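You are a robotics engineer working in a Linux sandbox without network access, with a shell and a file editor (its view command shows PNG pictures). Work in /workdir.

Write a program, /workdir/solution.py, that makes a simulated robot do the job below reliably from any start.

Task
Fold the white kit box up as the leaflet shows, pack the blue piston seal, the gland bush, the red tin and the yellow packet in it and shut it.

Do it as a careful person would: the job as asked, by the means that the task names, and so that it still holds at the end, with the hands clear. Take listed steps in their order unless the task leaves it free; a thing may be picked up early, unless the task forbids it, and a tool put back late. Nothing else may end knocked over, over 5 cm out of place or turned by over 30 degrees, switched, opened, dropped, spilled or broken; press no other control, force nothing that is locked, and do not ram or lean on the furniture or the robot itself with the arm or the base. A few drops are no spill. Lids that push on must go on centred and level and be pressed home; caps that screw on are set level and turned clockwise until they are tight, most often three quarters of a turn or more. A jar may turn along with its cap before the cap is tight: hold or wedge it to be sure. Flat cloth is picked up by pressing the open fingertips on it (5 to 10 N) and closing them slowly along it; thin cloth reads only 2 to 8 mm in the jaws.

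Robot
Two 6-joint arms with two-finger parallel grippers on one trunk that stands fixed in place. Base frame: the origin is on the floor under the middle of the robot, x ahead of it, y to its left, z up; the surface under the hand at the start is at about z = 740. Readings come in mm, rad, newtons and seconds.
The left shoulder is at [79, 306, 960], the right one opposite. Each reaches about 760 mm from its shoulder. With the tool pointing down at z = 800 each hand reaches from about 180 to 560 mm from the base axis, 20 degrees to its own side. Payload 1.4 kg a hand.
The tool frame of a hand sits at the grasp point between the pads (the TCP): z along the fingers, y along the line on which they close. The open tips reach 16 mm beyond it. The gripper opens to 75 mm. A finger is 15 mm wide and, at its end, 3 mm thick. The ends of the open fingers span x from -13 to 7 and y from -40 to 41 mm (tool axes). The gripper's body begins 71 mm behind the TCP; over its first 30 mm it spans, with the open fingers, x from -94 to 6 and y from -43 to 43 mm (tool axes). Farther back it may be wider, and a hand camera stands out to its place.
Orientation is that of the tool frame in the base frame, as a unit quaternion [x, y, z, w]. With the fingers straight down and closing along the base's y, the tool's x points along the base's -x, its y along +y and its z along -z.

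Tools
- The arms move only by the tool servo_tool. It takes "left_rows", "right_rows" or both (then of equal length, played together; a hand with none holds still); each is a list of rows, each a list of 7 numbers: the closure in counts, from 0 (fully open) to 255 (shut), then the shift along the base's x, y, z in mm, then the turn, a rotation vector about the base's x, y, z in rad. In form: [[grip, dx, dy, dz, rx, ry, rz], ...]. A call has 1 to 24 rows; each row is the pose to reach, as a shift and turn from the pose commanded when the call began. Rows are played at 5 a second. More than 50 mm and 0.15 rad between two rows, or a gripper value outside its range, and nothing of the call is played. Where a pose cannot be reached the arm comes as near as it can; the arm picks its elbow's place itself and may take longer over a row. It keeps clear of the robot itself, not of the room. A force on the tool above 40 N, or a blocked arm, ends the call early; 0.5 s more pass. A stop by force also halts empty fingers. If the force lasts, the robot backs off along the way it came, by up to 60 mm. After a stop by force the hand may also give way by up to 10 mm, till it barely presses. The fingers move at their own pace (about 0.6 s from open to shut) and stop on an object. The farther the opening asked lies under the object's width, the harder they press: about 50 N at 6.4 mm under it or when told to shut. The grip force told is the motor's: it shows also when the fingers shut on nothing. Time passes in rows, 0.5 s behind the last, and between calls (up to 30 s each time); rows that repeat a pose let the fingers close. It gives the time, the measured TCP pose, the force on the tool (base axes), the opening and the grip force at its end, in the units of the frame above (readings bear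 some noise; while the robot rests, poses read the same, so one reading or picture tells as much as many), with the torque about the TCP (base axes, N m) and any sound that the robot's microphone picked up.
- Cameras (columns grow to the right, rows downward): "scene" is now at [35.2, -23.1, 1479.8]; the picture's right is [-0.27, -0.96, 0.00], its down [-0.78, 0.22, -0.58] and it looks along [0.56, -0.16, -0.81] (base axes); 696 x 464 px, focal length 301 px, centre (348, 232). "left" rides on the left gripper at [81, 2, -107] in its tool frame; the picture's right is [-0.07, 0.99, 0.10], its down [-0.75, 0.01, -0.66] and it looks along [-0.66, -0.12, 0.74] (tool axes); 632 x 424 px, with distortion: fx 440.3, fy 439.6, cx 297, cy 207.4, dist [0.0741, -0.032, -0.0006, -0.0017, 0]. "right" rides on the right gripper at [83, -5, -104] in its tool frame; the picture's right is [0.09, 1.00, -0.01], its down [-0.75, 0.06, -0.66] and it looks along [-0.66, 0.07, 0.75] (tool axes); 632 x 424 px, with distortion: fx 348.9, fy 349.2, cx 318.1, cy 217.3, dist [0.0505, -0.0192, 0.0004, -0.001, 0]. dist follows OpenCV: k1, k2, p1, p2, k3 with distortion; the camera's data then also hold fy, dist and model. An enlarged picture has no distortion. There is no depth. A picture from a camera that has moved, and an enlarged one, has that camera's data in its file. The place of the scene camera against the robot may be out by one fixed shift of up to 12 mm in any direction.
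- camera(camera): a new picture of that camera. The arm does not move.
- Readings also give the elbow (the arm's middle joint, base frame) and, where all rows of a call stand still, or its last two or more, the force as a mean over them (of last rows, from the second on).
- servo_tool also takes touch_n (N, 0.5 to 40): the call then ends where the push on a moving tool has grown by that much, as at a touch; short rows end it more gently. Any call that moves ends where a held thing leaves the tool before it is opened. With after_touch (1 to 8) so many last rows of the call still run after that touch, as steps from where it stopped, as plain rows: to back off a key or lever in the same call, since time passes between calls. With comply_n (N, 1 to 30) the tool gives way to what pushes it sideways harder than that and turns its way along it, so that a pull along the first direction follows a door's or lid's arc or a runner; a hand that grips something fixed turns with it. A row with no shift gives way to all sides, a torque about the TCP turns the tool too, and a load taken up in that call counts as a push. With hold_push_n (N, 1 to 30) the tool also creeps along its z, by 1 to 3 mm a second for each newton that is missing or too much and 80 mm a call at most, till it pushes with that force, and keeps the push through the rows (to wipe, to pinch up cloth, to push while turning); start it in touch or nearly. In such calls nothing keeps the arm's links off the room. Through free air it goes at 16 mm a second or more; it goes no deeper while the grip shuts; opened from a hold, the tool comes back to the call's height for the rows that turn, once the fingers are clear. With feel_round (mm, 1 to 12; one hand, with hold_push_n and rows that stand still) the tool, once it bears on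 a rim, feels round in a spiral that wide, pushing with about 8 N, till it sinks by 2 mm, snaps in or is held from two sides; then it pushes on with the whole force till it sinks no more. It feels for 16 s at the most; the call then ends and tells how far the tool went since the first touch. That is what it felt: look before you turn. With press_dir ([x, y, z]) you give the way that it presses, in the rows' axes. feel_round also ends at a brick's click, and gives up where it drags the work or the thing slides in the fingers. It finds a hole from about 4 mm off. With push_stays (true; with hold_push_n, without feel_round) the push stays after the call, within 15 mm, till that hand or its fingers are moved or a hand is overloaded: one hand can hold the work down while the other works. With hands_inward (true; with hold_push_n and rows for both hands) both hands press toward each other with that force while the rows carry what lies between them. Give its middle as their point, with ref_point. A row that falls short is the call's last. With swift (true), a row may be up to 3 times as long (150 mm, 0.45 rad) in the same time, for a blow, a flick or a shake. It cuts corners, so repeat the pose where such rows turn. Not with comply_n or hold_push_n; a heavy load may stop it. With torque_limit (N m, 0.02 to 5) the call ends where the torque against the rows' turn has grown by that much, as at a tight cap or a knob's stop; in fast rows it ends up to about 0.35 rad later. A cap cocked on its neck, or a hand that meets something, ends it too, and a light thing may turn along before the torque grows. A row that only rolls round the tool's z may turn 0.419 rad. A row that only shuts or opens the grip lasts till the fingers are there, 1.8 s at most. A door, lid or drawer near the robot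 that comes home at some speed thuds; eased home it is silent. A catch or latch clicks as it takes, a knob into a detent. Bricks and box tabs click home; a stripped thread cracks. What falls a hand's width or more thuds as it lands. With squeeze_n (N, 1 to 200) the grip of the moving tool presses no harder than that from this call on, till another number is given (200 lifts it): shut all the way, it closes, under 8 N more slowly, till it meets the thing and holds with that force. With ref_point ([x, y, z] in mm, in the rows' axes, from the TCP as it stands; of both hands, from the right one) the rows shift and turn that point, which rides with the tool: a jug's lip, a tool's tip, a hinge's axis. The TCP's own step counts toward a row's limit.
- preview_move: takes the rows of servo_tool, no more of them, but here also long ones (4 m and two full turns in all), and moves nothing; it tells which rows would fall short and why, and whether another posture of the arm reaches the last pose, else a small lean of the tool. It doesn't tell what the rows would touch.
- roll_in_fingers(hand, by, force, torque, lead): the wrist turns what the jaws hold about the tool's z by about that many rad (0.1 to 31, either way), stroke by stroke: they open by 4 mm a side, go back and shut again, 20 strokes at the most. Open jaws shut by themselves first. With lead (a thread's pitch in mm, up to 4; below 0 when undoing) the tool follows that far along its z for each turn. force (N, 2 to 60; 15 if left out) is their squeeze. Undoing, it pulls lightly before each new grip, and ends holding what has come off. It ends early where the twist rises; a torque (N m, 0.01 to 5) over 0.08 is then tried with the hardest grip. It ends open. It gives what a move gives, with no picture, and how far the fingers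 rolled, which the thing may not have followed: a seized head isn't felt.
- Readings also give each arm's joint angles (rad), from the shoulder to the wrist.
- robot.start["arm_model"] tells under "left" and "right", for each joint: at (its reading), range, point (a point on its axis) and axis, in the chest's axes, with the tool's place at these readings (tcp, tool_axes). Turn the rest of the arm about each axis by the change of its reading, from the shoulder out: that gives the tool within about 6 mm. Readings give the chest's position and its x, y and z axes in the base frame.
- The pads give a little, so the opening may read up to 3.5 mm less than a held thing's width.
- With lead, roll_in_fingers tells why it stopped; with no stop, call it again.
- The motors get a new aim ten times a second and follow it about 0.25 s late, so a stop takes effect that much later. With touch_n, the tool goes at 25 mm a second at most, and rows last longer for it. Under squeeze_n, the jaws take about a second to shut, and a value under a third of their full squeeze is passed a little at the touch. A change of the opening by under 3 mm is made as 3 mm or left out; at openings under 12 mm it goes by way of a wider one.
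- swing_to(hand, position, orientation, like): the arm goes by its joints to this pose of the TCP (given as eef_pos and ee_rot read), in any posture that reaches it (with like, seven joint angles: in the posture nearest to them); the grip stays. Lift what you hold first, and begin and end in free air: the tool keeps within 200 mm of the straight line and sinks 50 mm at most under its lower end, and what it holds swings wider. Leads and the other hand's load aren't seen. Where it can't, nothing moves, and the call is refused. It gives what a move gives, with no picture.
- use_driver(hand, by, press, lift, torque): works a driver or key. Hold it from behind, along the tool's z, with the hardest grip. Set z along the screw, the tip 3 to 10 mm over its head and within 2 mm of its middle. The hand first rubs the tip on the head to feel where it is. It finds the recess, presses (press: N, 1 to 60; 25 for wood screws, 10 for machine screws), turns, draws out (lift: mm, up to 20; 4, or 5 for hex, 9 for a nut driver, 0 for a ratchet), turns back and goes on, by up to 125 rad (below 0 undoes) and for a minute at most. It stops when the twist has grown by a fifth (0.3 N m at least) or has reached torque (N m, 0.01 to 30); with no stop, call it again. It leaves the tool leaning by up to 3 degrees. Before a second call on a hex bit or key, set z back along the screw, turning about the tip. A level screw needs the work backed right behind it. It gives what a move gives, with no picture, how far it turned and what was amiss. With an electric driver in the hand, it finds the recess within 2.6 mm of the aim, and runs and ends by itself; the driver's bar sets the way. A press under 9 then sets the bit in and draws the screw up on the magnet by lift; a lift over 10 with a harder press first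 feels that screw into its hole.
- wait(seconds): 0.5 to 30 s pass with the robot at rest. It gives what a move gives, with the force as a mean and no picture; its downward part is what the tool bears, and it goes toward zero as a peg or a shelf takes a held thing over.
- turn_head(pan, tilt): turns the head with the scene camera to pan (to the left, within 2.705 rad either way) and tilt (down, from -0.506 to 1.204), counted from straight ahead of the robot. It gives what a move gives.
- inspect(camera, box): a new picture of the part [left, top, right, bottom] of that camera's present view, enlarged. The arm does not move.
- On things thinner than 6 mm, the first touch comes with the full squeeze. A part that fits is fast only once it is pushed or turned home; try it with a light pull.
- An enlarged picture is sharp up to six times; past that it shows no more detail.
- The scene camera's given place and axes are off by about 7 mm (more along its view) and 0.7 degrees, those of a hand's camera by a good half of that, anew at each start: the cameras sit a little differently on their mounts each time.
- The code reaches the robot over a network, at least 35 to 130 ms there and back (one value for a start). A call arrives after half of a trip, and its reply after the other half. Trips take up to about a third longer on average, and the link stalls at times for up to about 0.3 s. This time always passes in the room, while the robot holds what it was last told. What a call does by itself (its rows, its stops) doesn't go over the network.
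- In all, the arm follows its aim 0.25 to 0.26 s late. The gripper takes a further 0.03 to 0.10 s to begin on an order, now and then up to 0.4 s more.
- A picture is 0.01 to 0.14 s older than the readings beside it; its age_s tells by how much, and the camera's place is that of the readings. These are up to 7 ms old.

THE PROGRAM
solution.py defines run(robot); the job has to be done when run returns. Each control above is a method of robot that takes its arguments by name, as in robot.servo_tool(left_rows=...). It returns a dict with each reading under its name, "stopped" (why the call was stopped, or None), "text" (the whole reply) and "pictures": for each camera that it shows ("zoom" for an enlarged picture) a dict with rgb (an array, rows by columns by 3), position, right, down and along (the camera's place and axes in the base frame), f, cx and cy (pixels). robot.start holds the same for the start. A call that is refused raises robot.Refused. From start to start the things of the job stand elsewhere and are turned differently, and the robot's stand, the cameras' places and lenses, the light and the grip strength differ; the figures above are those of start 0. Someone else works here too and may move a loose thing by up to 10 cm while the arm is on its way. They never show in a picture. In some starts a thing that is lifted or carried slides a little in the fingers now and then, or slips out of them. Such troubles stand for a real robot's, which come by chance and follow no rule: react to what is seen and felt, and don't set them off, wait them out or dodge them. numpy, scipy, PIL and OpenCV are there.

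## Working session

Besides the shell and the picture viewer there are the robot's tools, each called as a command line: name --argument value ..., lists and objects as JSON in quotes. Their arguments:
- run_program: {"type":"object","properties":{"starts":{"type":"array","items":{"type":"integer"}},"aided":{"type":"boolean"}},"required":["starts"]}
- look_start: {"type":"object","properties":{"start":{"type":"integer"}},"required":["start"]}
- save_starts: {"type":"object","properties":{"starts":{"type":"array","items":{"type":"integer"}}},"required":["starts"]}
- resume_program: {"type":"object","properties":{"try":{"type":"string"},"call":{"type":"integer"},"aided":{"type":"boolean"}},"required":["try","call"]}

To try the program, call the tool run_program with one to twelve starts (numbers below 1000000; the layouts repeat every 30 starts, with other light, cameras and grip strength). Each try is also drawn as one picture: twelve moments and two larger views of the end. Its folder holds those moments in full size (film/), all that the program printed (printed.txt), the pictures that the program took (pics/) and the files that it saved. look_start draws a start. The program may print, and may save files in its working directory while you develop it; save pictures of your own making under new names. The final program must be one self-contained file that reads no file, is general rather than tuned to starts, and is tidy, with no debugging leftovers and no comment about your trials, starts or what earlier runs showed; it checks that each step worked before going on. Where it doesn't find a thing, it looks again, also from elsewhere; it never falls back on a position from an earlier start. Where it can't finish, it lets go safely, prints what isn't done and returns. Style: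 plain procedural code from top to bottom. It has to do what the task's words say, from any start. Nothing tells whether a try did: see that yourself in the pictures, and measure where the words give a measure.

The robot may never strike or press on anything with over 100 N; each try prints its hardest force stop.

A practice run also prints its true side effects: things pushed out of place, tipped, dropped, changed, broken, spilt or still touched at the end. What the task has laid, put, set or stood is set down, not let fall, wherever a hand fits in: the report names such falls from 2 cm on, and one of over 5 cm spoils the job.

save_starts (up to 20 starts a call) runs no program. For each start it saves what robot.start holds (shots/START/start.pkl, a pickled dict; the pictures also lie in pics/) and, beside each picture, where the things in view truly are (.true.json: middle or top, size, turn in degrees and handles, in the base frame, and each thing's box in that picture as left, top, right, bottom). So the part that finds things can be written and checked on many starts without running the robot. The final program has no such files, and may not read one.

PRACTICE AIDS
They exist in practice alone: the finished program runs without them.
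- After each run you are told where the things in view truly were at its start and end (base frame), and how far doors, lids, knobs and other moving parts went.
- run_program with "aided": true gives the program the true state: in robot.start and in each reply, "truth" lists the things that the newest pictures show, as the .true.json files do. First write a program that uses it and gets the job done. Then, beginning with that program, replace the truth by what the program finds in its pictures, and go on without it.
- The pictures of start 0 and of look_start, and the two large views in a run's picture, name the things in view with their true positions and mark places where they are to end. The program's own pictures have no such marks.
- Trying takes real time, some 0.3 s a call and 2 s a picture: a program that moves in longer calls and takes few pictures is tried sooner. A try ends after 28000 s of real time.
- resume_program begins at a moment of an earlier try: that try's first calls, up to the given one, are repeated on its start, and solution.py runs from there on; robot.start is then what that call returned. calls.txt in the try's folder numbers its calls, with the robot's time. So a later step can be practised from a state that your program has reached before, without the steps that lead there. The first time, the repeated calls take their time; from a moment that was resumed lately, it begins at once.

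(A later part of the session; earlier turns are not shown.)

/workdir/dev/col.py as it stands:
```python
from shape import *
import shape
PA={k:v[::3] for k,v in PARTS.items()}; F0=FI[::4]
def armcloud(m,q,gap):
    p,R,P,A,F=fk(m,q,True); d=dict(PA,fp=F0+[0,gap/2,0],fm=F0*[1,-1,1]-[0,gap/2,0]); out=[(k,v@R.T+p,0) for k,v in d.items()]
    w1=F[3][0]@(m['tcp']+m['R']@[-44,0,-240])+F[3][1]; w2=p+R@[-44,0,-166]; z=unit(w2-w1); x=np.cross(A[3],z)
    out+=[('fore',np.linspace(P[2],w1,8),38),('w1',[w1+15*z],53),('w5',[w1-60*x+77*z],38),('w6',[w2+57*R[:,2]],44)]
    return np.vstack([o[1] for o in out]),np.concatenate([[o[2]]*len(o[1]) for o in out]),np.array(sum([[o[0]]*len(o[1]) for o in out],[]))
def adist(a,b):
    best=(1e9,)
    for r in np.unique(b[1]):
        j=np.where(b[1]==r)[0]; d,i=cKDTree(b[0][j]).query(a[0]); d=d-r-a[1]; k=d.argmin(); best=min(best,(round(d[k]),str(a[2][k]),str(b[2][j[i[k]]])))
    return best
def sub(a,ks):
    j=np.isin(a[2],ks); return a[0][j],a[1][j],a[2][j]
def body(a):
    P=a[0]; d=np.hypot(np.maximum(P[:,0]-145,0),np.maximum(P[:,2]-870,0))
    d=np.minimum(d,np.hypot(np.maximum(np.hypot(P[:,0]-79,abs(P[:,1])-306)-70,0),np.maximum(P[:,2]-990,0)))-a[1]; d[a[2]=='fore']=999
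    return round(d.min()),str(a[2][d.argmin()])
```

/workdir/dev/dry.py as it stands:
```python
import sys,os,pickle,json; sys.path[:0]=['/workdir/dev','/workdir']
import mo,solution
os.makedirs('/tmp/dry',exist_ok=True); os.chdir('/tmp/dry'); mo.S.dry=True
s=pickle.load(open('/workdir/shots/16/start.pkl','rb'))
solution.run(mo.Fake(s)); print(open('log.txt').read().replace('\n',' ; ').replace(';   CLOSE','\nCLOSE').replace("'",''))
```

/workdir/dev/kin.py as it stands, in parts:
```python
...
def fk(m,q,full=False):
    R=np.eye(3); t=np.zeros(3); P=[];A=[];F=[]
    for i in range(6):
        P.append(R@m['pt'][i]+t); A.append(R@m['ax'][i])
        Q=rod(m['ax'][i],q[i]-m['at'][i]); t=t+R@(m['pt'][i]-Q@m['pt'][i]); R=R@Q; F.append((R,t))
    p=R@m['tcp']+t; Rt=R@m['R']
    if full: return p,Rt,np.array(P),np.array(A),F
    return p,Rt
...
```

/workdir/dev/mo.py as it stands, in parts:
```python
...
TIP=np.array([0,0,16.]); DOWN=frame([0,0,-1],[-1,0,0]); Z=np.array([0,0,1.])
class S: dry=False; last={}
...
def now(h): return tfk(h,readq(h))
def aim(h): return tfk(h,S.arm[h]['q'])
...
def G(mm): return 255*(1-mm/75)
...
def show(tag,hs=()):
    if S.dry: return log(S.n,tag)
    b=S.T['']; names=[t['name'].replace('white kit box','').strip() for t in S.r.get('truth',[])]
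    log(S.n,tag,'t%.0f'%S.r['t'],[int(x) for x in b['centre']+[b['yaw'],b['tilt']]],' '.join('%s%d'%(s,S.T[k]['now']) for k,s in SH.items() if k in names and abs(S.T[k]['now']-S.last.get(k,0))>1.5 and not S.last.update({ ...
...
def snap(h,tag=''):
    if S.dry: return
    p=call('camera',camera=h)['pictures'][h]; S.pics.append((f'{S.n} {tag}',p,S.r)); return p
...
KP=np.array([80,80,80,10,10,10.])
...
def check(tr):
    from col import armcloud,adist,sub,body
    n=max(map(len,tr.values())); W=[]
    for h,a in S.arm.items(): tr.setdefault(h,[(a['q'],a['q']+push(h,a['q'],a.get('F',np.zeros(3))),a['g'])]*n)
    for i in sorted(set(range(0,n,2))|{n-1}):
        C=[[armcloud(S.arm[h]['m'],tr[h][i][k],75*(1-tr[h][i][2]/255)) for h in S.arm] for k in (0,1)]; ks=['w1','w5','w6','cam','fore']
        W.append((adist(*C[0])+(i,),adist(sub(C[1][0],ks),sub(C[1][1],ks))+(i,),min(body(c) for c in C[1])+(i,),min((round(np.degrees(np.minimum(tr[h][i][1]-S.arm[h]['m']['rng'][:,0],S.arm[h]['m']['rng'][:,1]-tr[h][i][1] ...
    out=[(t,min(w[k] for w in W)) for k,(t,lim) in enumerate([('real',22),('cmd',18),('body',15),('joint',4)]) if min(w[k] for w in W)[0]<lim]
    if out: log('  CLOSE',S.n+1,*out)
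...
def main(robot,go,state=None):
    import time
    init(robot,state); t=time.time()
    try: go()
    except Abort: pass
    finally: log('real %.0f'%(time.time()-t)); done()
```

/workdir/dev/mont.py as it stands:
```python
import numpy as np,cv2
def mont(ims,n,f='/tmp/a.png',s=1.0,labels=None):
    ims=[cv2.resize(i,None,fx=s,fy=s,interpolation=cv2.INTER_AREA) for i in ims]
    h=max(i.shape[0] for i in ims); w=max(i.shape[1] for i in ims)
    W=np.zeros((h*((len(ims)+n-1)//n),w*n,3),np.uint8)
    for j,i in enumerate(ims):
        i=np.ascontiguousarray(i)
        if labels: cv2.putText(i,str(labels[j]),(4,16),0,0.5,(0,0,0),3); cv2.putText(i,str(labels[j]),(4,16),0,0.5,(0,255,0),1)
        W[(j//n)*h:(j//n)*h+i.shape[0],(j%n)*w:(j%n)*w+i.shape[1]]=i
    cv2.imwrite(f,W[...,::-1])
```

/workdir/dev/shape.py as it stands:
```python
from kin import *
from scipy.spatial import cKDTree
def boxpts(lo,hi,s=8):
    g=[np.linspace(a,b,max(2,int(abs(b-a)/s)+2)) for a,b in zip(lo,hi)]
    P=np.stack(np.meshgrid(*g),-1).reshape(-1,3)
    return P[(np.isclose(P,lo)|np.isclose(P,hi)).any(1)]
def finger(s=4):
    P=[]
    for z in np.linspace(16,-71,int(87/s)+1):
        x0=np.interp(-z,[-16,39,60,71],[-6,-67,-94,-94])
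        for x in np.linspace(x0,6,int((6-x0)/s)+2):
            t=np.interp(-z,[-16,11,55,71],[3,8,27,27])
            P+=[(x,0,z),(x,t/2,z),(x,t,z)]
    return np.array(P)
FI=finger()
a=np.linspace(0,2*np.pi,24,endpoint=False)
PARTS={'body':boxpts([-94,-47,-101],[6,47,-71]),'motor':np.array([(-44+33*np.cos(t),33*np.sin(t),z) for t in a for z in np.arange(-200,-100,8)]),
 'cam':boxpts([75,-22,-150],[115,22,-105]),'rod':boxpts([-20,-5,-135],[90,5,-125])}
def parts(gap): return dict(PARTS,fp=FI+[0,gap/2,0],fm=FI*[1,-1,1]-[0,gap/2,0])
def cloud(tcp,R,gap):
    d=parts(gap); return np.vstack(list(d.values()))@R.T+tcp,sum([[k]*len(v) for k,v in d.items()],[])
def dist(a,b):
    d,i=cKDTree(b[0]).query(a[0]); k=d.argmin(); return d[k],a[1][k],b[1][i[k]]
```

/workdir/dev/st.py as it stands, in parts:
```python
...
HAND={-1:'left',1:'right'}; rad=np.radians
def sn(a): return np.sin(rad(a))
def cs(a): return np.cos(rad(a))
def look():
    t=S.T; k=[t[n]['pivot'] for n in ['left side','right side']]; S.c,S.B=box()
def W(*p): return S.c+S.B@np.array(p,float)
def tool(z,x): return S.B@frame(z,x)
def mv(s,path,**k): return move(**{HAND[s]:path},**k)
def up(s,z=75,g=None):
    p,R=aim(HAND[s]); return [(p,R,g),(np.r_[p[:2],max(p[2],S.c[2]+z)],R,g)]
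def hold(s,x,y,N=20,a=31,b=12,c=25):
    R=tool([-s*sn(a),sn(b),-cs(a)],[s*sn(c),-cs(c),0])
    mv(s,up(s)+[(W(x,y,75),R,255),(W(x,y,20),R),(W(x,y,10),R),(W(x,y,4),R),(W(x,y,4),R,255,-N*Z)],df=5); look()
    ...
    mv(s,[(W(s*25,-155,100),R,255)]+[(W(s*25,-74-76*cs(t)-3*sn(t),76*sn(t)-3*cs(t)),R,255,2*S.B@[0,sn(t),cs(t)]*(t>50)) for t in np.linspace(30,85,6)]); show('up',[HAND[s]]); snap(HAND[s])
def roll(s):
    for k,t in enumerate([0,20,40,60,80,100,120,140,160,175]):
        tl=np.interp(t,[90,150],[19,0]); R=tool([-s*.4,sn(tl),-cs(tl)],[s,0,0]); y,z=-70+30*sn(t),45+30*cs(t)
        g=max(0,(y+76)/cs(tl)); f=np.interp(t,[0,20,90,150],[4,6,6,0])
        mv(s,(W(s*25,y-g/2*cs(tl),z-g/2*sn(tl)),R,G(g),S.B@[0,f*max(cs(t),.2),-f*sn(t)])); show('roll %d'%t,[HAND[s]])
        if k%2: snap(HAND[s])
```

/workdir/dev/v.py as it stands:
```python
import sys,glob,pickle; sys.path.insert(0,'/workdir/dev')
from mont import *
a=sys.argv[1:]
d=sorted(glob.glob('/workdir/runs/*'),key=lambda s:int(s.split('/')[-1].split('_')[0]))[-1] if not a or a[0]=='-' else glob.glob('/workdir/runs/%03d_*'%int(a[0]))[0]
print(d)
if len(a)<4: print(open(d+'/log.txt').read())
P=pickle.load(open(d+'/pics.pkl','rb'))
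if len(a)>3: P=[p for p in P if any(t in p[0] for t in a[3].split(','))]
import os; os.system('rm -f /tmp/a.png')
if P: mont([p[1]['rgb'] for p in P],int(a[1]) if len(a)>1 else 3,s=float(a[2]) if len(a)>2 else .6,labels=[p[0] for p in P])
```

View /tmp/a.png

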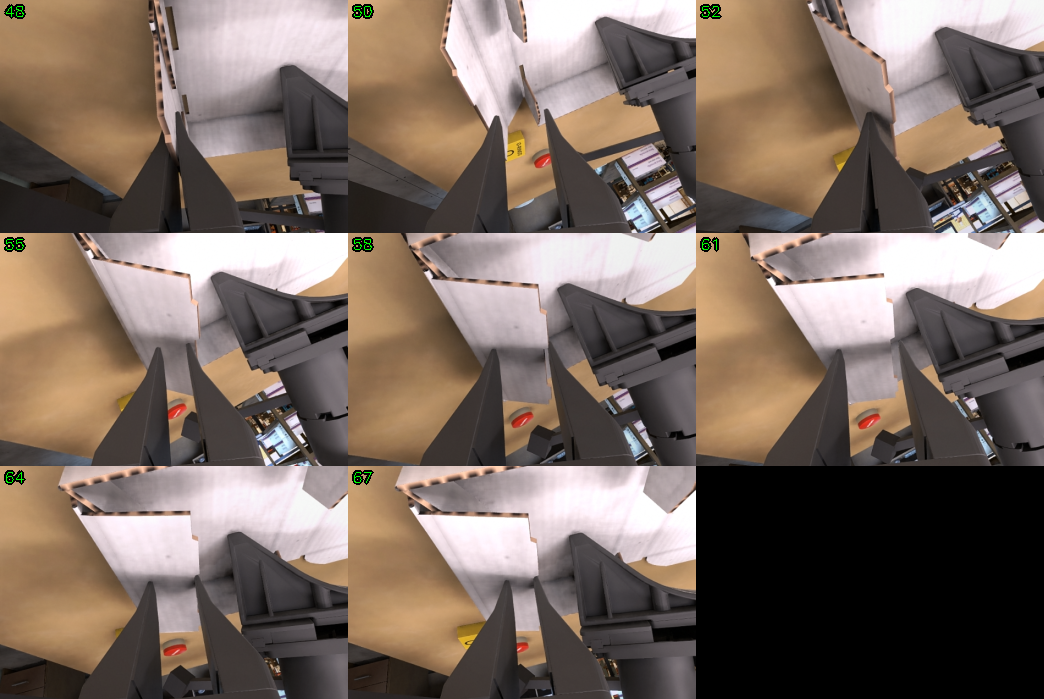

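```bash
cd /workdir && cat >> dev/st.py <<'E'
def precrease(s):
    R=tool([-s*.3,sn(25),-cs(25)],[s,0,0]); x=s*10
    mv(s,[(W(x,-190,35),R,255),(W(x,-185,12),R),(W(x,-178,4),R),(W(x,-160,4),R)])
    for ts in [(25,45,60),(75,90),(105,120),(135,150),(160,170)]:
        mv(s,[(W(x,-119-38*cs(t)-5*sn(t),1+38*sn(t)-5*cs(t)),R,None,3*S.B@[0,sn(t),cs(t)]) for t in ts],v=10); show('pre%d'%ts[-1],[HAND[s]])
    snap(HAND[s])
    mv(s,[(W(x,-100,45),R),(W(x,-135,65),R)],v=10); show('rel'); snap(HAND[s])
E
cat > solution.py <<'E'
import sys; sys.path.insert(0,'/workdir/dev')
from st import *
def run(robot): main(robot,go,('025_start16',41))
def go():
    look(); precrease(-1)
E
python3 dev/dry.py
```

```text
  CLOSE 42 (body, (-10, w6, 2)) ; 43 pre60 ; 44 pre90 ; 45 pre120 ; 46 pre150 ; 47 pre170 ; 48 rel ; real 0 ; calls 48 ; 
```

resume_program --try "025_start16" --call 41 --aided true

```text
start 16: the program ran to its end; ended at 138 s after 1 calls; force stops 0; side effects: sk box is still touched; picture: runs/027_start16/film.png
truly, at the start (base frame, mm): white kit box middle [361.0, 7.0, 735.0], turned -92.0 degrees; blue piston seal middle [283.0, 229.0, 742.0], turned 62.0 degrees; white kit box inside top [363.0, 7.0, 737.0], turned -92.0 degrees; gland bush middle [517.0, 226.0, 742.0], turned -103.0 degrees; red tin middle [344.0, -291.0, 743.0], turned -123.0 degrees; yellow packet middle [295.0, -184.0, 743.0], turned -99.0 degrees; white kit box left front ear middle [266.0, 120.0, 735.0], turned to -0.0 degrees (shut 90.0, open 0.0); white kit box right side middle [357.0, -102.0, 735.0], turned to 0.0 degrees (shut 90.0, open 0.0); white kit box left side middle [365.0, 116.0, 735.0], turned to 0.0 degrees (shut 90.0, open 0.0); white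 kit box right front ear middle [257.0, -98.0, 735.0], turned to -0.0 degrees (shut 90.0, open 0.0); white kit box front wall middle [264.0, 11.0, 735.0], turned to -0.0 degrees (shut 90.0, open 0.0); white kit box wall top middle [238.0, 12.0, 735.0], turned to -0.0 degrees (shut 90.0, open 0.0); white kit box right back ear middle [453.0, -106.0, 735.0], turned to 0.0 degrees (shut 90.0, open 0.0); white kit box inner wall middle [213.0, 13.0, 735.0], turned to 0.0 degrees (shut 90.0, open 0.0); white kit box left back ear middle [461.0, 112.0, 735.0], turned to 0.0 degrees (shut 90.0, open 0.0); white kit box back wall middle [458.0, 3.0, 735.0], turned to -0.0 degrees (shut 90.0, open 0.0)
truly, at the end (base frame, mm): white kit box middle [417.0, 5.0, 735.0], turned -92.0 degrees; white kit box inside top [418.0, 5.0, 737.0], turned -92.0 degrees; gland bush middle [517.0, 226.0, 742.0], turned -103.0 degrees; red tin middle [344.0, -291.0, 743.0], turned -123.0 degrees; yellow packet middle [295.0, -184.0, 743.0], turned -99.0 degrees; white kit box right back ear middle [485.0, -66.0, 764.0], turned to 89.4 degrees (shut 90.0, open 0.0); white kit box back wall middle [513.0, 2.0, 735.0], turned to 0.0 degrees (shut 90.0, open 0.0); white kit box right side middle [413.0, -88.0, 757.0], turned to 73.7 degrees (shut 90.0, open 0.0); white kit box left back ear middle [490.0, 71.0, 764.0], turned to 90.1 degrees (shut 90.0, open 0.0); white kit box right front ear middle [343.0, -58.0, 765.0], turned to 89.5 degrees (shut 90.0, open 0.0); white kit box left side middle [420.0, 98.0, 757.0], turned to 74.0 degrees (shut 90.0, open 0.0); white kit box front wall middle [320.0, 9.0, 735.0], turned to 1.0 degrees (shut 90.0, open 0.0); white kit box left front ear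 middle [348.0, 73.0, 765.0], turned to 89.0 degrees (shut 90.0, open 0.0); white kit box lid middle [605.0, -2.0, 735.0], turned to -0.0 degrees (shut 90.0, open 0.0); white kit box right lid wing middle [604.0, -101.0, 735.0], turned to 0.0 degrees (shut 90.0, open 0.0); white kit box left lid wing middle [611.0, 97.0, 735.0], turned to 0.0 degrees (shut 90.0, open 0.0)
truly, parts that move: white kit box left front ear turns from 90 (shut) to 0 (open) degrees: -0 at the start, -0 to 89 on the way, 89 at the end; white kit box right side turns from 90 (shut) to 0 (open) degrees: 0 at the start, 0 to 73.7 on the way, 73.7 at the end; white kit box left side turns from 90 (shut) to 0 (open) degrees: 0 at the start, 0 to 74 on the way, 74 at the end; white kit box right front ear turns from 90 (shut) to 0 (open) degrees: -0 at the start, -0 to 89.6 on the way, 89.5 at the end; white kit box front wall turns from 90 (shut) to 0 (open) degrees: -0 at the start, -0 to 1.4 on the way, 1 at the end; white kit box wall top turns from 90 (shut) to 0 (open) degrees: -0 at the start, -0 to 55.8 on the way, 24.6 at the end; white kit box right back ear turns from 90 (shut) to 0 (open) degrees: 0 at the start, 0 to 89.4 on the way, 89.4 at the end; white kit box inner wall turns from 90 (shut) to 0 (open) degrees: 0 at the start, 0 to 16.5 on the way, 0.5 at the end
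```

```bash
cd /workdir && python3 dev/v.py - 2 .6
```

```text
/workdir/runs/027_start16
NOTE 42 left hand out of reach, approached as far as the arm can: row 2 (row 2: the arm would meet the robot's body; short by 15.0 mm and 0.122 rad)
real 2
calls 42
```

```bash
cd /workdir && python3 - <<'E'
s=open('dev/st.py').read()
s=s[:s.index('def precrease')]+'''def precrease(s):
    T=lambda t:tool([-s*.3,sn(t),-cs(t)],[s,0,0]); x=s*10; R=T(22)
    mv(s,[(W(x,-185,35),T(15),255),(W(x,-182,12),T(15)),(W(x,-175,5),T(15)),(W(x,-165,5),T(20))])
    for ts in [(25,45,60),(75,90),(105,120),(135,150),(160,170)]:
        mv(s,[(W(x,-119-38*cs(t)-5*sn(t),1+38*sn(t)-5*cs(t)),R,None,3*S.B@[0,sn(t),cs(t)]) for t in ts],v=10); show('pre%d'%ts[-1],[HAND[s]])
    snap(HAND[s])
    mv(s,[(W(x,-100,45),R),(W(x,-135,65),R)],v=10); show('rel'); snap(HAND[s])
'''
open('dev/st.py','w').write(s)
E
python3 dev/dry.py
```

```text
  CLOSE 42 (body, (10, body, 2)) ; 43 pre60 ; 44 pre90 ; 45 pre120 ; 46 pre150 ; 47 pre170 ; 48 rel ; real 0 ; calls 48 ; 
```

resume_program --try "025_start16" --call 41 --aided true

```text
start 16: the program ran to its end; ended at 138 s after 1 calls; force stops 0; side effects: sk box is still touched; picture: runs/028_start16/film.png
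truly, at the start (base frame, mm): white kit box middle [361.0, 7.0, 735.0], turned -92.0 degrees; blue piston seal middle [283.0, 229.0, 742.0], turned 62.0 degrees; white kit box inside top [363.0, 7.0, 737.0], turned -92.0 degrees; gland bush middle [517.0, 226.0, 742.0], turned -103.0 degrees; red tin middle [344.0, -291.0, 743.0], turned -123.0 degrees; yellow packet middle [295.0, -184.0, 743.0], turned -99.0 degrees; white kit box left front ear middle [266.0, 120.0, 735.0], turned to -0.0 degrees (shut 90.0, open 0.0); white kit box right side middle [357.0, -102.0, 735.0], turned to 0.0 degrees (shut 90.0, open 0.0); white kit box left side middle [365.0, 116.0, 735.0], turned to 0.0 degrees (shut 90.0, open 0.0); white kit box right front ear middle [257.0, -98.0, 735.0], turned to -0.0 degrees (shut 90.0, open 0.0); white kit box front wall middle [264.0, 11.0, 735.0], turned to -0.0 degrees (shut 90.0, open 0.0); white kit box wall top middle [238.0, 12.0, 735.0], turned to -0.0 degrees (shut 90.0, open 0.0); white kit box right back ear middle [453.0, -106.0, 735.0], turned to 0.0 degrees (shut 90.0, open 0.0); white kit box inner wall middle [213.0, 13.0, 735.0], turned to 0.0 degrees (shut 90.0, open 0.0); white kit box left back ear middle [461.0, 112.0, 735.0], turned to 0.0 degrees (shut 90.0, open 0.0); white kit box back wall middle [458.0, 3.0, 735.0], turned to -0.0 degrees (shut 90.0, open 0.0)
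truly, at the end (base frame, mm): white kit box middle [417.0, 5.0, 735.0], turned -92.0 degrees; white kit box inside top [418.0, 5.0, 737.0], turned -92.0 degrees; gland bush middle [517.0, 226.0, 742.0], turned -103.0 degrees; red tin middle [344.0, -291.0, 743.0], turned -123.0 degrees; yellow packet middle [295.0, -184.0, 743.0], turned -99.0 degrees; white kit box right back ear middle [485.0, -66.0, 764.0], turned to 89.4 degrees (shut 90.0, open 0.0); white kit box back wall middle [513.0, 2.0, 735.0], turned to 0.0 degrees (shut 90.0, open 0.0); white kit box right side middle [413.0, -88.0, 757.0], turned to 73.7 degrees (shut 90.0, open 0.0); white kit box left back ear middle [490.0, 71.0, 764.0], turned to 90.1 degrees (shut 90.0, open 0.0); white kit box front wall middle [320.0, 9.0, 735.0], turned to 1.0 degrees (shut 90.0, open 0.0); white kit box right front ear middle [343.0, -58.0, 765.0], turned to 89.5 degrees (shut 90.0, open 0.0); white kit box left side middle [420.0, 98.0, 757.0], turned to 74.0 degrees (shut 90.0, open 0.0); white kit box left front ear middle [348.0, 73.0, 765.0], turned to 89.0 degrees (shut 90.0, open 0.0); white kit box lid middle [605.0, -2.0, 735.0], turned to -0.0 degrees (shut 90.0, open 0.0); white kit box right lid wing middle [604.0, -101.0, 735.0], turned to 0.0 degrees (shut 90.0, open 0.0); white kit box left lid wing middle [611.0, 97.0, 735.0], turned to 0.0 degrees (shut 90.0, open 0.0)
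truly, parts that move: white kit box left front ear turns from 90 (shut) to 0 (open) degrees: -0 at the start, -0 to 89 on the way, 89 at the end; white kit box right side turns from 90 (shut) to 0 (open) degrees: 0 at the start, 0 to 73.7 on the way, 73.7 at the end; white kit box left side turns from 90 (shut) to 0 (open) degrees: 0 at the start, 0 to 74 on the way, 74 at the end; white kit box right front ear turns from 90 (shut) to 0 (open) degrees: -0 at the start, -0 to 89.6 on the way, 89.5 at the end; white kit box front wall turns from 90 (shut) to 0 (open) degrees: -0 at the start, -0 to 1.4 on the way, 1 at the end; white kit box wall top turns from 90 (shut) to 0 (open) degrees: -0 at the start, -0 to 55.8 on the way, 24.6 at the end; white kit box right back ear turns from 90 (shut) to 0 (open) degrees: 0 at the start, 0 to 89.4 on the way, 89.4 at the end; white kit box inner wall turns from 90 (shut) to 0 (open) degrees: 0 at the start, 0 to 16.5 on the way, 0.5 at the end
```

```bash
cd /workdir && python3 dev/v.py - 2 .6
```

```text
/workdir/runs/028_start16
NOTE 42 left hand out of reach, approached as far as the arm can: row 4 (row 4: the arm would meet the robot's body; short by 29.0 mm and 0.017 rad)
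real 2
calls 42
```

```bash
cd /workdir && ls runs/019_*; cat runs/019_*/solution.py 2>/dev/null | head -40; head -c 1200 runs/019_*/log.txt
```

```text
D.pkl
calls.txt
film
film.png
log.txt
pics
printed.txt
solution.py
import sys,re; sys.path.insert(0,'/workdir/dev')
from mo import *
def run(robot):
    init(robot); rng=np.random.default_rng(1); D=[]
    m={h:S.arm[h]['m'] for h in S.arm}
    def swing(h,p,R): call('swing_to',hand=h,position=list(map(float,p)),orientation=list(Rot.from_matrix(R).as_quat()))
    p0=np.array([400,300,900.]); swing('left',p0,DOWN); swing('right',[330,-400,900],DOWN)
    def probe(a,b,R,g,tag):
        q,e=ik(m['left'],a,R,m['left']['at'])
        if e>1: return
        w=list(lg(R@DOWN.T)); P=np.linspace(a,b,24); t=robot.preview_move(left_rows=[[g,*(p-p0),*w] for p in P])['text']
        k=re.search(r'row (\d+): the arm would meet ([^;]*); short by ([\d.]+) mm',t)
        if k and int(k.group(1))>1 and re.search(r'row (\d+):',t).group(1)==k.group(1): D.append((tag,k.group(2),P[int(k.group(1))-1]+unit(a-b)*float(k.group(3)),R,g,t))
    for k in range(130):
        y=rng.uniform(-50,480); z=rng.uniform(745,850)
        R=rv([0,0,np.arctan2(y-306,220)])@rv([0,-rng.uniform(-.2,.7),0])@rv([rng.uniform(-.5,.5),0,0])@rv([0,0,rng.uniform(-1.6,1.6)])@DOWN
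        probe(np.array([400,y,z]),np.array([100,y,z]),R,0,None)
    for k in range(6):
        pr=np.array([420,-30,800.]); Rr=rv([rng.uniform(0,.7),0,0])@rv([0,-rng.uniform(0,.4),0])@rv([0,0,rng.uniform(0,1.5)*(k%3>0)])@DOWN
        gl=255*(k%2)
        swing('right',pr,Rr); r=robot.servo_tool(right_rows=[[255,0,0,0,0,0,0]],left_rows=[[gl,0,0,0,0,0,0]])
        for j in range(22):
            R=rv([-rng.uniform(0,.6),0,0])@rv([0,-rng.uniform(0,.5),0])@rv([0,0,-rng.uniform(0,2.2)])@DOWN
            b=pr+rng.uniform(-1,1,3)*[100,0,30]
            probe(b+[0,280,0],b,R,gl,(pr,Rr,255,joints(r,'right')))
    pickle.dump((D,m),open('D.pkl','wb'))
```

```bash
cd /workdir && cat > /tmp/t7.py <<'E'
import sys,pickle; sys.path.insert(0,'/workdir/dev')
from col import *
np.set_printoptions(precision=0,suppress=True,linewidth=200)
D,m=pickle.load(open('runs/019_start16/D.pkl','rb'))
o=[]
for tag,why,p,R,g,t in D:
    if tag is None:
        q,e=ik(m['left'],p,R,m['left']['at']); a=armcloud(m['left'],q,75)
        o.append((body(a),p[1:].round().tolist()))
o.sort(); print(len(o)); print([x[0] for x in o]); print(o[-6:])
print(D[0][-1][:500])
E
python3 /tmp/t7.py; python3 - <<'E'
import pickle,numpy as np
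H=pickle.load(open('/workdir/runs/028_start16/hist.pkl','rb'))
print(np.round(H[0][2]['left_rows'],2),H[0][3]['left_eef_pos'],H[0][3]['left_joint angles'])
E
```

```text
128
[(-28, 'w1'), (-15, 'w1'), (-12, 'w1'), (-11, 'w1'), (-10, 'w1'), (-4, 'w1'), (-3, 'w1'), (-3, 'w1'), (-1, 'w1'), (0, 'body'), (0, 'body'), (0, 'cam'), (0, 'cam'), (0, 'cam'), (0, 'cam'), (0, 'cam'), (0, 'cam'), (0, 'cam'), (0, 'cam'), (0, 'cam'), (0, 'cam'), (0, 'cam'), (0, 'cam'), (0, 'cam'), (0, 'cam'), (0, 'cam'), (0, 'cam'), (0, 'cam'), (0, 'cam'), (0, 'cam'), (0, 'cam'), (0, 'cam'), (0, 'cam'), (0, 'cam'), (0, 'cam'), (0, 'cam'), (0, 'cam'), (0, 'cam'), (0, 'cam'), (0, 'cam'), (0, 'cam'), (0, 'cam'), (0, 'cam'), (0, 'cam'), (0, 'cam'), (0, 'cam'), (0, 'cam'), (0, 'cam'), (0, 'cam'), (0, 'cam'), (0, 'cam'), (0, 'cam'), (0, 'cam'), (0, 'cam'), (0, 'cam'), (0, 'cam'), (0, 'cam'), (0, 'cam'), (0, 'cam'), (0, 'cam'), (0, 'cam'), (0, 'cam'), (0, 'cam'), (0, 'cam'), (0, 'fp'), (1, 'cam'), (1, 'fm'), (2, 'cam'), (2, 'cam'), (2, 'w1'), (3, 'cam'), (3, 'cam'), (3, 'cam'), (3, 'fm'), (3, 'motor'), (4, 'cam'), (4, 'cam'), (4, 'cam'), (4, 'w1'), (5, 'fm'), (5, 'motor'), (7, 'fm'), (7, 'fm'), (7, 'fm'), (8, 'cam'), (8, 'cam'), (8, 'cam'), (9, 'fm'), (10, 'w1'), (11, 'fm'), (11, 'fm'), (11, 'fm'), (11, 'fp'), (12, 'cam'), (13, 'fm'), (13, 'fm'), (14, 'cam'), (14, 'fm'), (14, 'fm'), (15, 'cam'), (15, 'fm'), (15, 'fm'), (15, 'fm'), (15, 'fm'), (16, 'fm'), (16, 'fm'), (16, 'fm'), (16, 'fm'), (16, 'fp'), (16, 'fp'), (16, 'fp'), (16, 'w1'), (17, 'fm'), (17, 'fm'), (17, 'fm'), (17, 'fm'), (17, 'fp'), (18, 'fm'), (18, 'fm'), (18, 'fm'), (18, 'fm'), (18, 'fm'), (18, 'fm'), (19, 'fm'), (20, 'body'), (20, 'fm'), (21, 'fm'), (21, 'fm')]
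[((18, 'fm'), [461.0, 787.0]), ((19, 'fm'), [190.0, 759.0]), ((20, 'body'), [61.0, 849.0]), ((20, 'fm'), [116.0, 772.0]), ((21, 'fm'), [-9.0, 796.0]), ((21, 'fm'), [207.0, 785.0])]
left hand would fall short: row 16, 17, 18, 19, 20, 21, 22, 23, 24 (row 16: the arm would meet the robot's body; short by 10.0 mm and 0.0 rad; no clear posture reaches the last pose from here)
[[ 2.100e+02 -8.600e-01 -1.453e+01 -8.010e+00 -1.100e-01  1.000e-02
  -4.000e-02]
 [ 2.320e+02 -1.130e+00 -2.477e+01 -1.533e+01 -2.000e-01  1.000e-02
  -6.000e-02]
 [ 2.550e+02 -2.610e+00 -3.594e+01 -2.278e+01 -3.000e-01  2.000e-02
  -8.000e-02]
 [ 2.550e+02 -1.770e+00 -3.154e+01 -5.363e+01 -2.700e-01  3.000e-02
  -8.000e-02]
 [ 2.550e+02  9.150e+00 -3.986e+01 -5.685e+01 -2.900e-01  2.000e-02
  -8.000e-02]
 [ 2.550e+02  1.353e+01 -3.232e+01 -6.037e+01 -2.700e-01 -7.000e-02
  -1.000e-01]] [232.3, 25.0, 783.1] [1.136, 0.337, 0.0, 2.337, 0.098, 1.674, -0.56]
```

View /workdir/runs/028_start16/film.png

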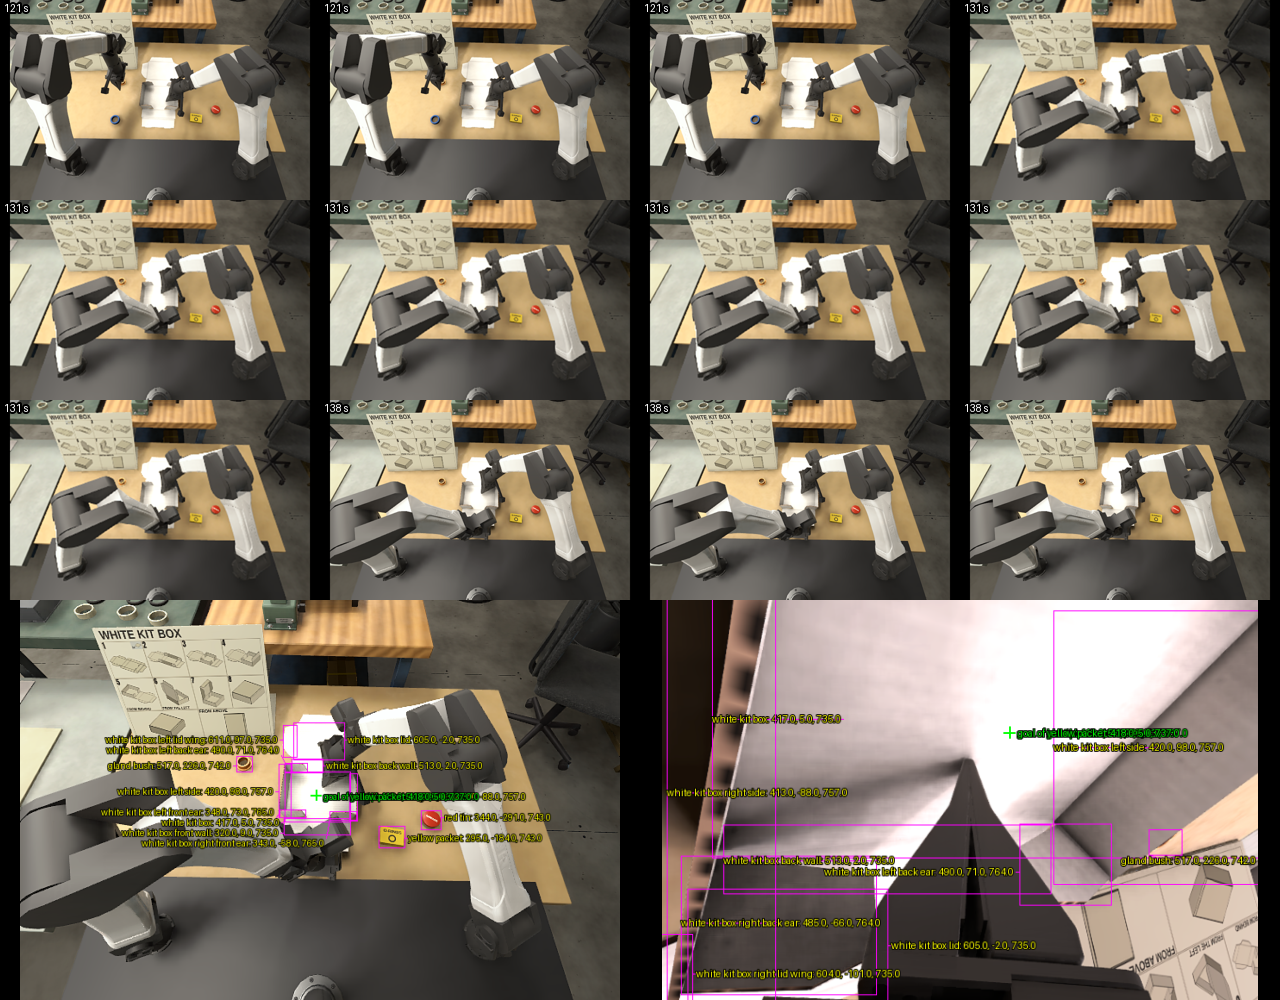

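```bash
cd /workdir && python3 - <<'E'
s=open('dev/st.py').read()
s=s[:s.index('def roll(s)')]+'''def stiff(h):
    a=S.arm[h]; p,R,P,A,_=fk(a['m'],a['q'],True); J=np.cross(A,p+R@TIP-P); return np.linalg.inv(J.T@(J/KP[:,None])*1e-3)
def track(s,path,F=None,top=15,gain=.7,tag='',pics=()):
    h=HAND[s]; F=S.arm[h].get('F',np.zeros(3)) if F is None else F
    for k,(p,R,g) in enumerate(path):
        mv(s,(p+.4*F,R,g,F),df=6); show('%s%d ff%s'%(tag,k,(F@S.B).round().astype(int)),[h])
        if not S.dry: F=F+gain*stiff(h)@(aim(h)[0]-now(h)[0]); F*=min(1,top/np.linalg.norm(F))
        if k in pics: snap(h)
def roll(s):
    x=s*15; T=lambda t:tool([-s*.4,sn(t),-cs(t)],[s,0,0])
    def at(y,z,t,g): return W(x,y-g/2*cs(t),z-g/2*sn(t)),T(t),G(g)
    mv(s,[(W(x,-150,100),T(15),255),at(-150,40,15,0)]+[at(-77-76*cs(t),76*sn(t)-3*cs(t),19,np.interp(t,[50,80],[0,50]))+(2*S.B@[0,sn(t),cs(t)]*(t>50),) for t in np.linspace(35,85,6)]); show('up',[HAND[s]])
    P=[at(-73+34*sn(t)-4*cs(t),46+34*cs(t),20,52) for t in (0,15,30,45,60,75,90)]
    P+=[at(-38,41,18,48),at(-38,36,14,44),at(-39,31,10,40),at(-41,26,5,36),at(-44,22,2,32),at(-48,20,0,28),at(-54,20,0,22),at(-60,20,0,16)]
    track(s,P,top=25,tag='r',pics=(4,6,9,12))
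    mv(s,[(W(x,-70.5,20),T(0),255)]*3,squeeze_n=20); show('pinch',[HAND[s]]); snap(HAND[s])
    mv(s,[(W(x,-70.5,20),T(0),G(30))]*2+[(W(x,-70.5,70),T(0),G(30))]); show('rel'); snap(HAND[s])
'''
open('dev/st.py','w').write(s)
s=open('dev/mo.py').read().replace("('body',15)","('body',24)"); open('dev/mo.py','w').write(s)
E
cat > solution.py <<'E'
import sys; sys.path.insert(0,'/workdir/dev')
from st import *
def run(robot): main(robot,go,('026_start16',49))
def go():
    look(); roll(-1)
E
python3 dev/dry.py | grep -o 'CLOSE[^;]*\|IK[^;]*'
```

```text
CLOSE 60 (real, (21, fp, body, 0)) 
CLOSE 61 (real, (15, fp, body, 0)) 
CLOSE 62 (real, (12, body, body, 0)) 
CLOSE 63 (real, (9, body, body, 0)) 
CLOSE 64 (real, (12, body, body, 0)) 
CLOSE 65 (real, (15, body, body, 0)) 
CLOSE 66 (real, (18, body, body, 0)) 
CLOSE 67 (real, (18, body, body, 0)) 
```

```bash
cd /workdir && sed -i 's/x=s\*15; T=lambda t:tool(\[-s\*.4,sn(t),-cs(t)\],\[s,0,0\])/x=s*15; T=lambda t:tool([-s*.4,sn(t),-cs(t)],[s,0,0]); hold(-s,-s*10,42,22,b=0)/' dev/st.py && grep -n "def roll" -A3 dev/st.py && python3 dev/dry.py | grep -o 'CLOSE[^;]*\|IK[^;]*'; ls runs | tail -3
```

```text
71:def roll(s):
72-    x=s*15; T=lambda t:tool([-s*.4,sn(t),-cs(t)],[s,0,0]); hold(-s,-s*10,42,22,b=0)
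73-    def at(y,z,t,g): return W(x,y-g/2*cs(t),z-g/2*sn(t)),T(t),G(g)
74-    mv(s,[(W(x,-150,100),T(15),255),at(-150,40,15,0)]+[at(-77-76*cs(t),76*sn(t)-3*cs(t),19,np.interp(t,[50,80],[0,50]))+(2*S.B@[0,sn(t),cs(t)]*(t>50),) for t in np.linspace(35,85,6)]); show('up',[HAND[s]])
026_start16
027_start16
028_start16
```

resume_program --try "026_start16" --call 49 --aided true

```text
start 16: the program ran to its end; ended at 176 s after 25 calls; force stops 1, the hardest at 43 N; side effects: sk box is still touched; picture: runs/029_start16/film.png
truly, at the start (base frame, mm): white kit box middle [361.0, 7.0, 735.0], turned -92.0 degrees; blue piston seal middle [283.0, 229.0, 742.0], turned 62.0 degrees; white kit box inside top [363.0, 7.0, 737.0], turned -92.0 degrees; gland bush middle [517.0, 226.0, 742.0], turned -103.0 degrees; red tin middle [344.0, -291.0, 743.0], turned -123.0 degrees; yellow packet middle [295.0, -184.0, 743.0], turned -99.0 degrees; white kit box left front ear middle [266.0, 120.0, 735.0], turned to -0.0 degrees (shut 90.0, open 0.0); white kit box right side middle [357.0, -102.0, 735.0], turned to 0.0 degrees (shut 90.0, open 0.0); white kit box left side middle [365.0, 116.0, 735.0], turned to 0.0 degrees (shut 90.0, open 0.0); white kit box right front ear middle [257.0, -98.0, 735.0], turned to -0.0 degrees (shut 90.0, open 0.0); white kit box front wall middle [264.0, 11.0, 735.0], turned to -0.0 degrees (shut 90.0, open 0.0); white kit box wall top middle [238.0, 12.0, 735.0], turned to -0.0 degrees (shut 90.0, open 0.0); white kit box right back ear middle [453.0, -106.0, 735.0], turned to 0.0 degrees (shut 90.0, open 0.0); white kit box inner wall middle [213.0, 13.0, 735.0], turned to 0.0 degrees (shut 90.0, open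 0.0); white kit box left back ear middle [461.0, 112.0, 735.0], turned to 0.0 degrees (shut 90.0, open 0.0); white kit box back wall middle [458.0, 3.0, 735.0], turned to -0.0 degrees (shut 90.0, open 0.0)
truly, at the end (base frame, mm): white kit box middle [458.0, -18.0, 735.0], turned -94.0 degrees; blue piston seal middle [283.0, 229.0, 742.0], turned 62.0 degrees; white kit box inside top [459.0, -18.0, 737.0], turned -94.0 degrees; gland bush middle [517.0, 226.0, 742.0], turned -103.0 degrees; red tin middle [344.0, -291.0, 743.0], turned -123.0 degrees; yellow packet middle [295.0, -184.0, 743.0], turned -99.0 degrees; white kit box inner wall middle [367.0, -11.0, 798.0], turned to 39.0 degrees (shut 90.0, open 0.0); white kit box wall top middle [357.0, -10.0, 775.0], turned to 26.2 degrees (shut 90.0, open 0.0); white kit box left front ear middle [392.0, 53.0, 765.0], turned to 89.2 degrees (shut 90.0, open 0.0); white kit box front wall middle [371.0, -11.0, 753.0], turned to 54.0 degrees (shut 90.0, open 0.0); white kit box right side middle [451.0, -110.0, 757.0], turned to 73.7 degrees (shut 90.0, open 0.0); white kit box right front ear middle [382.0, -78.0, 765.0], turned to 89.8 degrees (shut 90.0, open 0.0); white kit box right back ear middle [525.0, -91.0, 764.0], turned to 86.8 degrees (shut 90.0, open 0.0); white kit box back wall middle [554.0, -25.0, 735.0], turned to 0.0 degrees (shut 90.0, open 0.0); white kit box left side middle [465.0, 75.0, 757.0], turned to 74.0 degrees (shut 90.0, open 0.0); white kit box lid middle [645.0, -32.0, 735.0], turned to -0.0 degrees (shut 90.0, open 0.0)
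truly, parts that move: white kit box left front ear turns from 90 (shut) to 0 (open) degrees: -0 at the start, -0 to 123.1 on the way, 89.2 at the end; white kit box right side turns from 90 (shut) to 0 (open) degrees: 0 at the start, 0 to 81.7 on the way, 73.7 at the end; white kit box left side turns from 90 (shut) to 0 (open) degrees: 0 at the start, 0 to 81.7 on the way, 74 at the end; white kit box right front ear turns from 90 (shut) to 0 (open) degrees: -0 at the start, -0 to 125.1 on the way, 89.8 at the end; white kit box front wall turns from 90 (shut) to 0 (open) degrees: -0 at the start, -0 to 96.1 on the way, 54 at the end; white kit box wall top turns from 90 (shut) to 0 (open) degrees: -0 at the start, -0 to 55.8 on the way, 26.2 at the end; white kit box right back ear turns from 90 (shut) to 0 (open) degrees: 0 at the start, 0 to 89.4 on the way, 86.8 at the end; white kit box inner wall turns from 90 (shut) to 0 (open) degrees: 0 at the start, -7.6 to 79.3 on the way, 39 at the end
```

```bash
cd /workdir && python3 dev/v.py - 3 .55
```

```text
/workdir/runs/029_start16
51 up t157 [416, 5, 735, -92, 0] L74 R73 LF89 RF89 LB90 RB89 F76 T30 I1 | l err [ 6.7 -1.7  4.2] F [-2.6  0.8  0.6] g49.9
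52 r0 ff[0 2 0] t158 [416, 5, 735, -92, 0] F80 | l err [ 7.1 -0.8  3.3] F [-2.9  0.9 -0.5] g52.8
53 r1 ff[0 1 0] t159 [416, 5, 735, -92, 0] F82 T36 I3 | l err [ 4.5 -1.2  2. ] F [-2.2  1.8  1.3] g52.8
54 r2 ff[0 0 1] t160 [416, 5, 735, -92, 0] LF93 RF93 F86 T39 | l err [ 3.8 -1.2  2.7] F [-2.8  1.6  2.3] g52.8
55 r3 ff[0 0 0] t160 [416, 5, 735, -92, 0] LF99 RF100 F89 T43 I6 | l err [ 3.  -1.3  4.1] F [-3.7  1.8  2.6] g52.8
56 r4 ff[ 0  0 -1] t161 [416, 5, 735, -92, 0] LF109 RF110 F94 T46 I8 | l err [ 5.5 -1.5  5.4] F [-3.6  2.7  3.3] g52.8
58 r5 ff[ 1  1 -2] t162 [416, 5, 735, -92, 0] R75 LF115 RF113 I13 | l err [ 3.5 -1.2 10.5] F [-3.9  3.6  8. ] g52.8
59 r6 ff[ 2  3 -7] t163 [416, 5, 735, -92, 0] LF118 RF115 T42 I25 | l err [ 2.4 -1.  16.3] F [-11.7   8.2  20.2] g52.5
61 r7 ff[  5   7 -17] t164 [416, 5, 735, -92, 0] L75 RB87 T40 I33 | l err [-0.3  1.7 16.6] F [-19.   10.4  31.7] g49.0
STOP 62 stopped in row 2 (left hand): the force on the tool passed its limit at 43 N (the readings are from after the stop); the commanded pose is now the measured one
62 r8 ff[  7   9 -22] t165 [418, 4, 735, -92, 0] R77 LF120 RF120 T47 I26 | l err [ 1.1  1.3 28.8] F [-0.2 -0.1  3.1] g46.1
63 r9 ff[  7   9 -22] t166 [454, -20, 735, -92, 0] L78 LF122 RF124 I31 | l err [ 39.1 -24.7  28.5] F [-11.2   8.1  26.7] g40.6
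65 r10 ff[  6   6 -23] t167 [458, -22, 735, -93, 0] T43 I38 | l err [ 41.9 -26.4  27.2] F [-10.5   8.6  28.8] g38.6
66 r11 ff[  5   4 -24] t169 [458, -22, 735, -93, 0] R78 T36 I48 | l err [ 42.7 -27.1  29.9] F [-9.3  8.  32.6] g37.1
67 r12 ff[  4   1 -25] t170 [458, -23, 735, -93, 0] T24 I64 | l err [ 40.9 -26.3  28.8] F [-7.1  7.  32.3] g35.1
69 r13 ff[  3   0 -25] t171 [458, -23, 735, -93, 0] LF120 RF122 T15 I74 | l err [ 41.5 -26.8  28.3] F [-3.5  5.9 33.2] g32.8
70 r14 ff[  2  -2 -25] t172 [458, -23, 735, -93, 0] L79 T11 I79 | l err [ 43.7 -26.9  28.3] F [-2.9  5.8 32.7] g31.3
71 pinch t175 [458, -23, 735, -93, 0] L81 R81 F92 T31 I62 | l err [ 45.9 -30.5  30.1] F [1.1 0.8 7.2] g21.8
73 rel t176 [458, -18, 735, -94, 0] L74 R73 LF89 RF90 F54 T26 I39
real 52
calls 74
```

View /tmp/a.png

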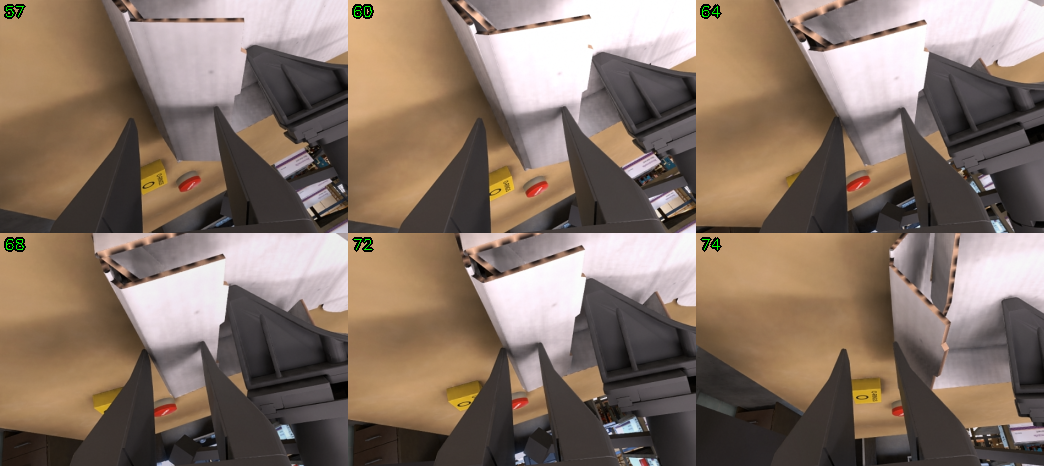

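```bash
cd /workdir && python3 - <<'E'
s=open('dev/st.py').read()
s=s[:s.index('def roll(s)')]+'''def roll(s):
    x=s*15; T=lambda t:tool([-s*.4,sn(t),-cs(t)],[s,0,0])
    def at(y,z,t,g): return W(x,y-g/2*cs(t),z-g/2*sn(t)),T(t),G(g)
    mv(s,up(s,100)+[at(-120,100,19,20)]); hold(-s,-s*10,42,22,b=8)
    mv(s,[at(-110,66,19,40),at(-85,72,19,52),at(-65,72,19,52)],v=10); show('up',[HAND[s]])
    P=[at(-69+33*cs(t),50+33*sn(t),20,52) for t in (35,20,5)]
    P+=[at(-36,45,18,48),at(-37,38,14,44),at(-39,32,10,40),at(-41,26,5,36),at(-44,22,2,32),at(-48,20,0,28),at(-54,20,0,22),at(-60,20,0,16)]
    track(s,P,top=12,tag='r',pics=(2,5,8),gain=.5)
    mv(s,[(W(x,-70.5,20),T(0),255)]*3,squeeze_n=20); show('pinch',[HAND[s]]); snap(HAND[s])
    mv(s,[(W(x,-70.5,20),T(0),G(30))]*2+[(W(x,-70.5,70),T(0),G(30))]); show('rel'); snap(HAND[s])
'''
open('dev/st.py','w').write(s)
E
cat > solution.py <<'E'
import sys; sys.path.insert(0,'/workdir/dev')
from st import *
def run(robot): main(robot,go,('029_start16',73))
def go():
    look(); roll(-1)
E
python3 dev/dry.py | grep -o 'CLOSE[^;]*\|IK[^;]*'
```

```text
CLOSE 84 (real, (20, body, body, 0)) 
CLOSE 85 (real, (18, body, body, 0)) 
CLOSE 86 (real, (21, body, body, 0)) 
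```

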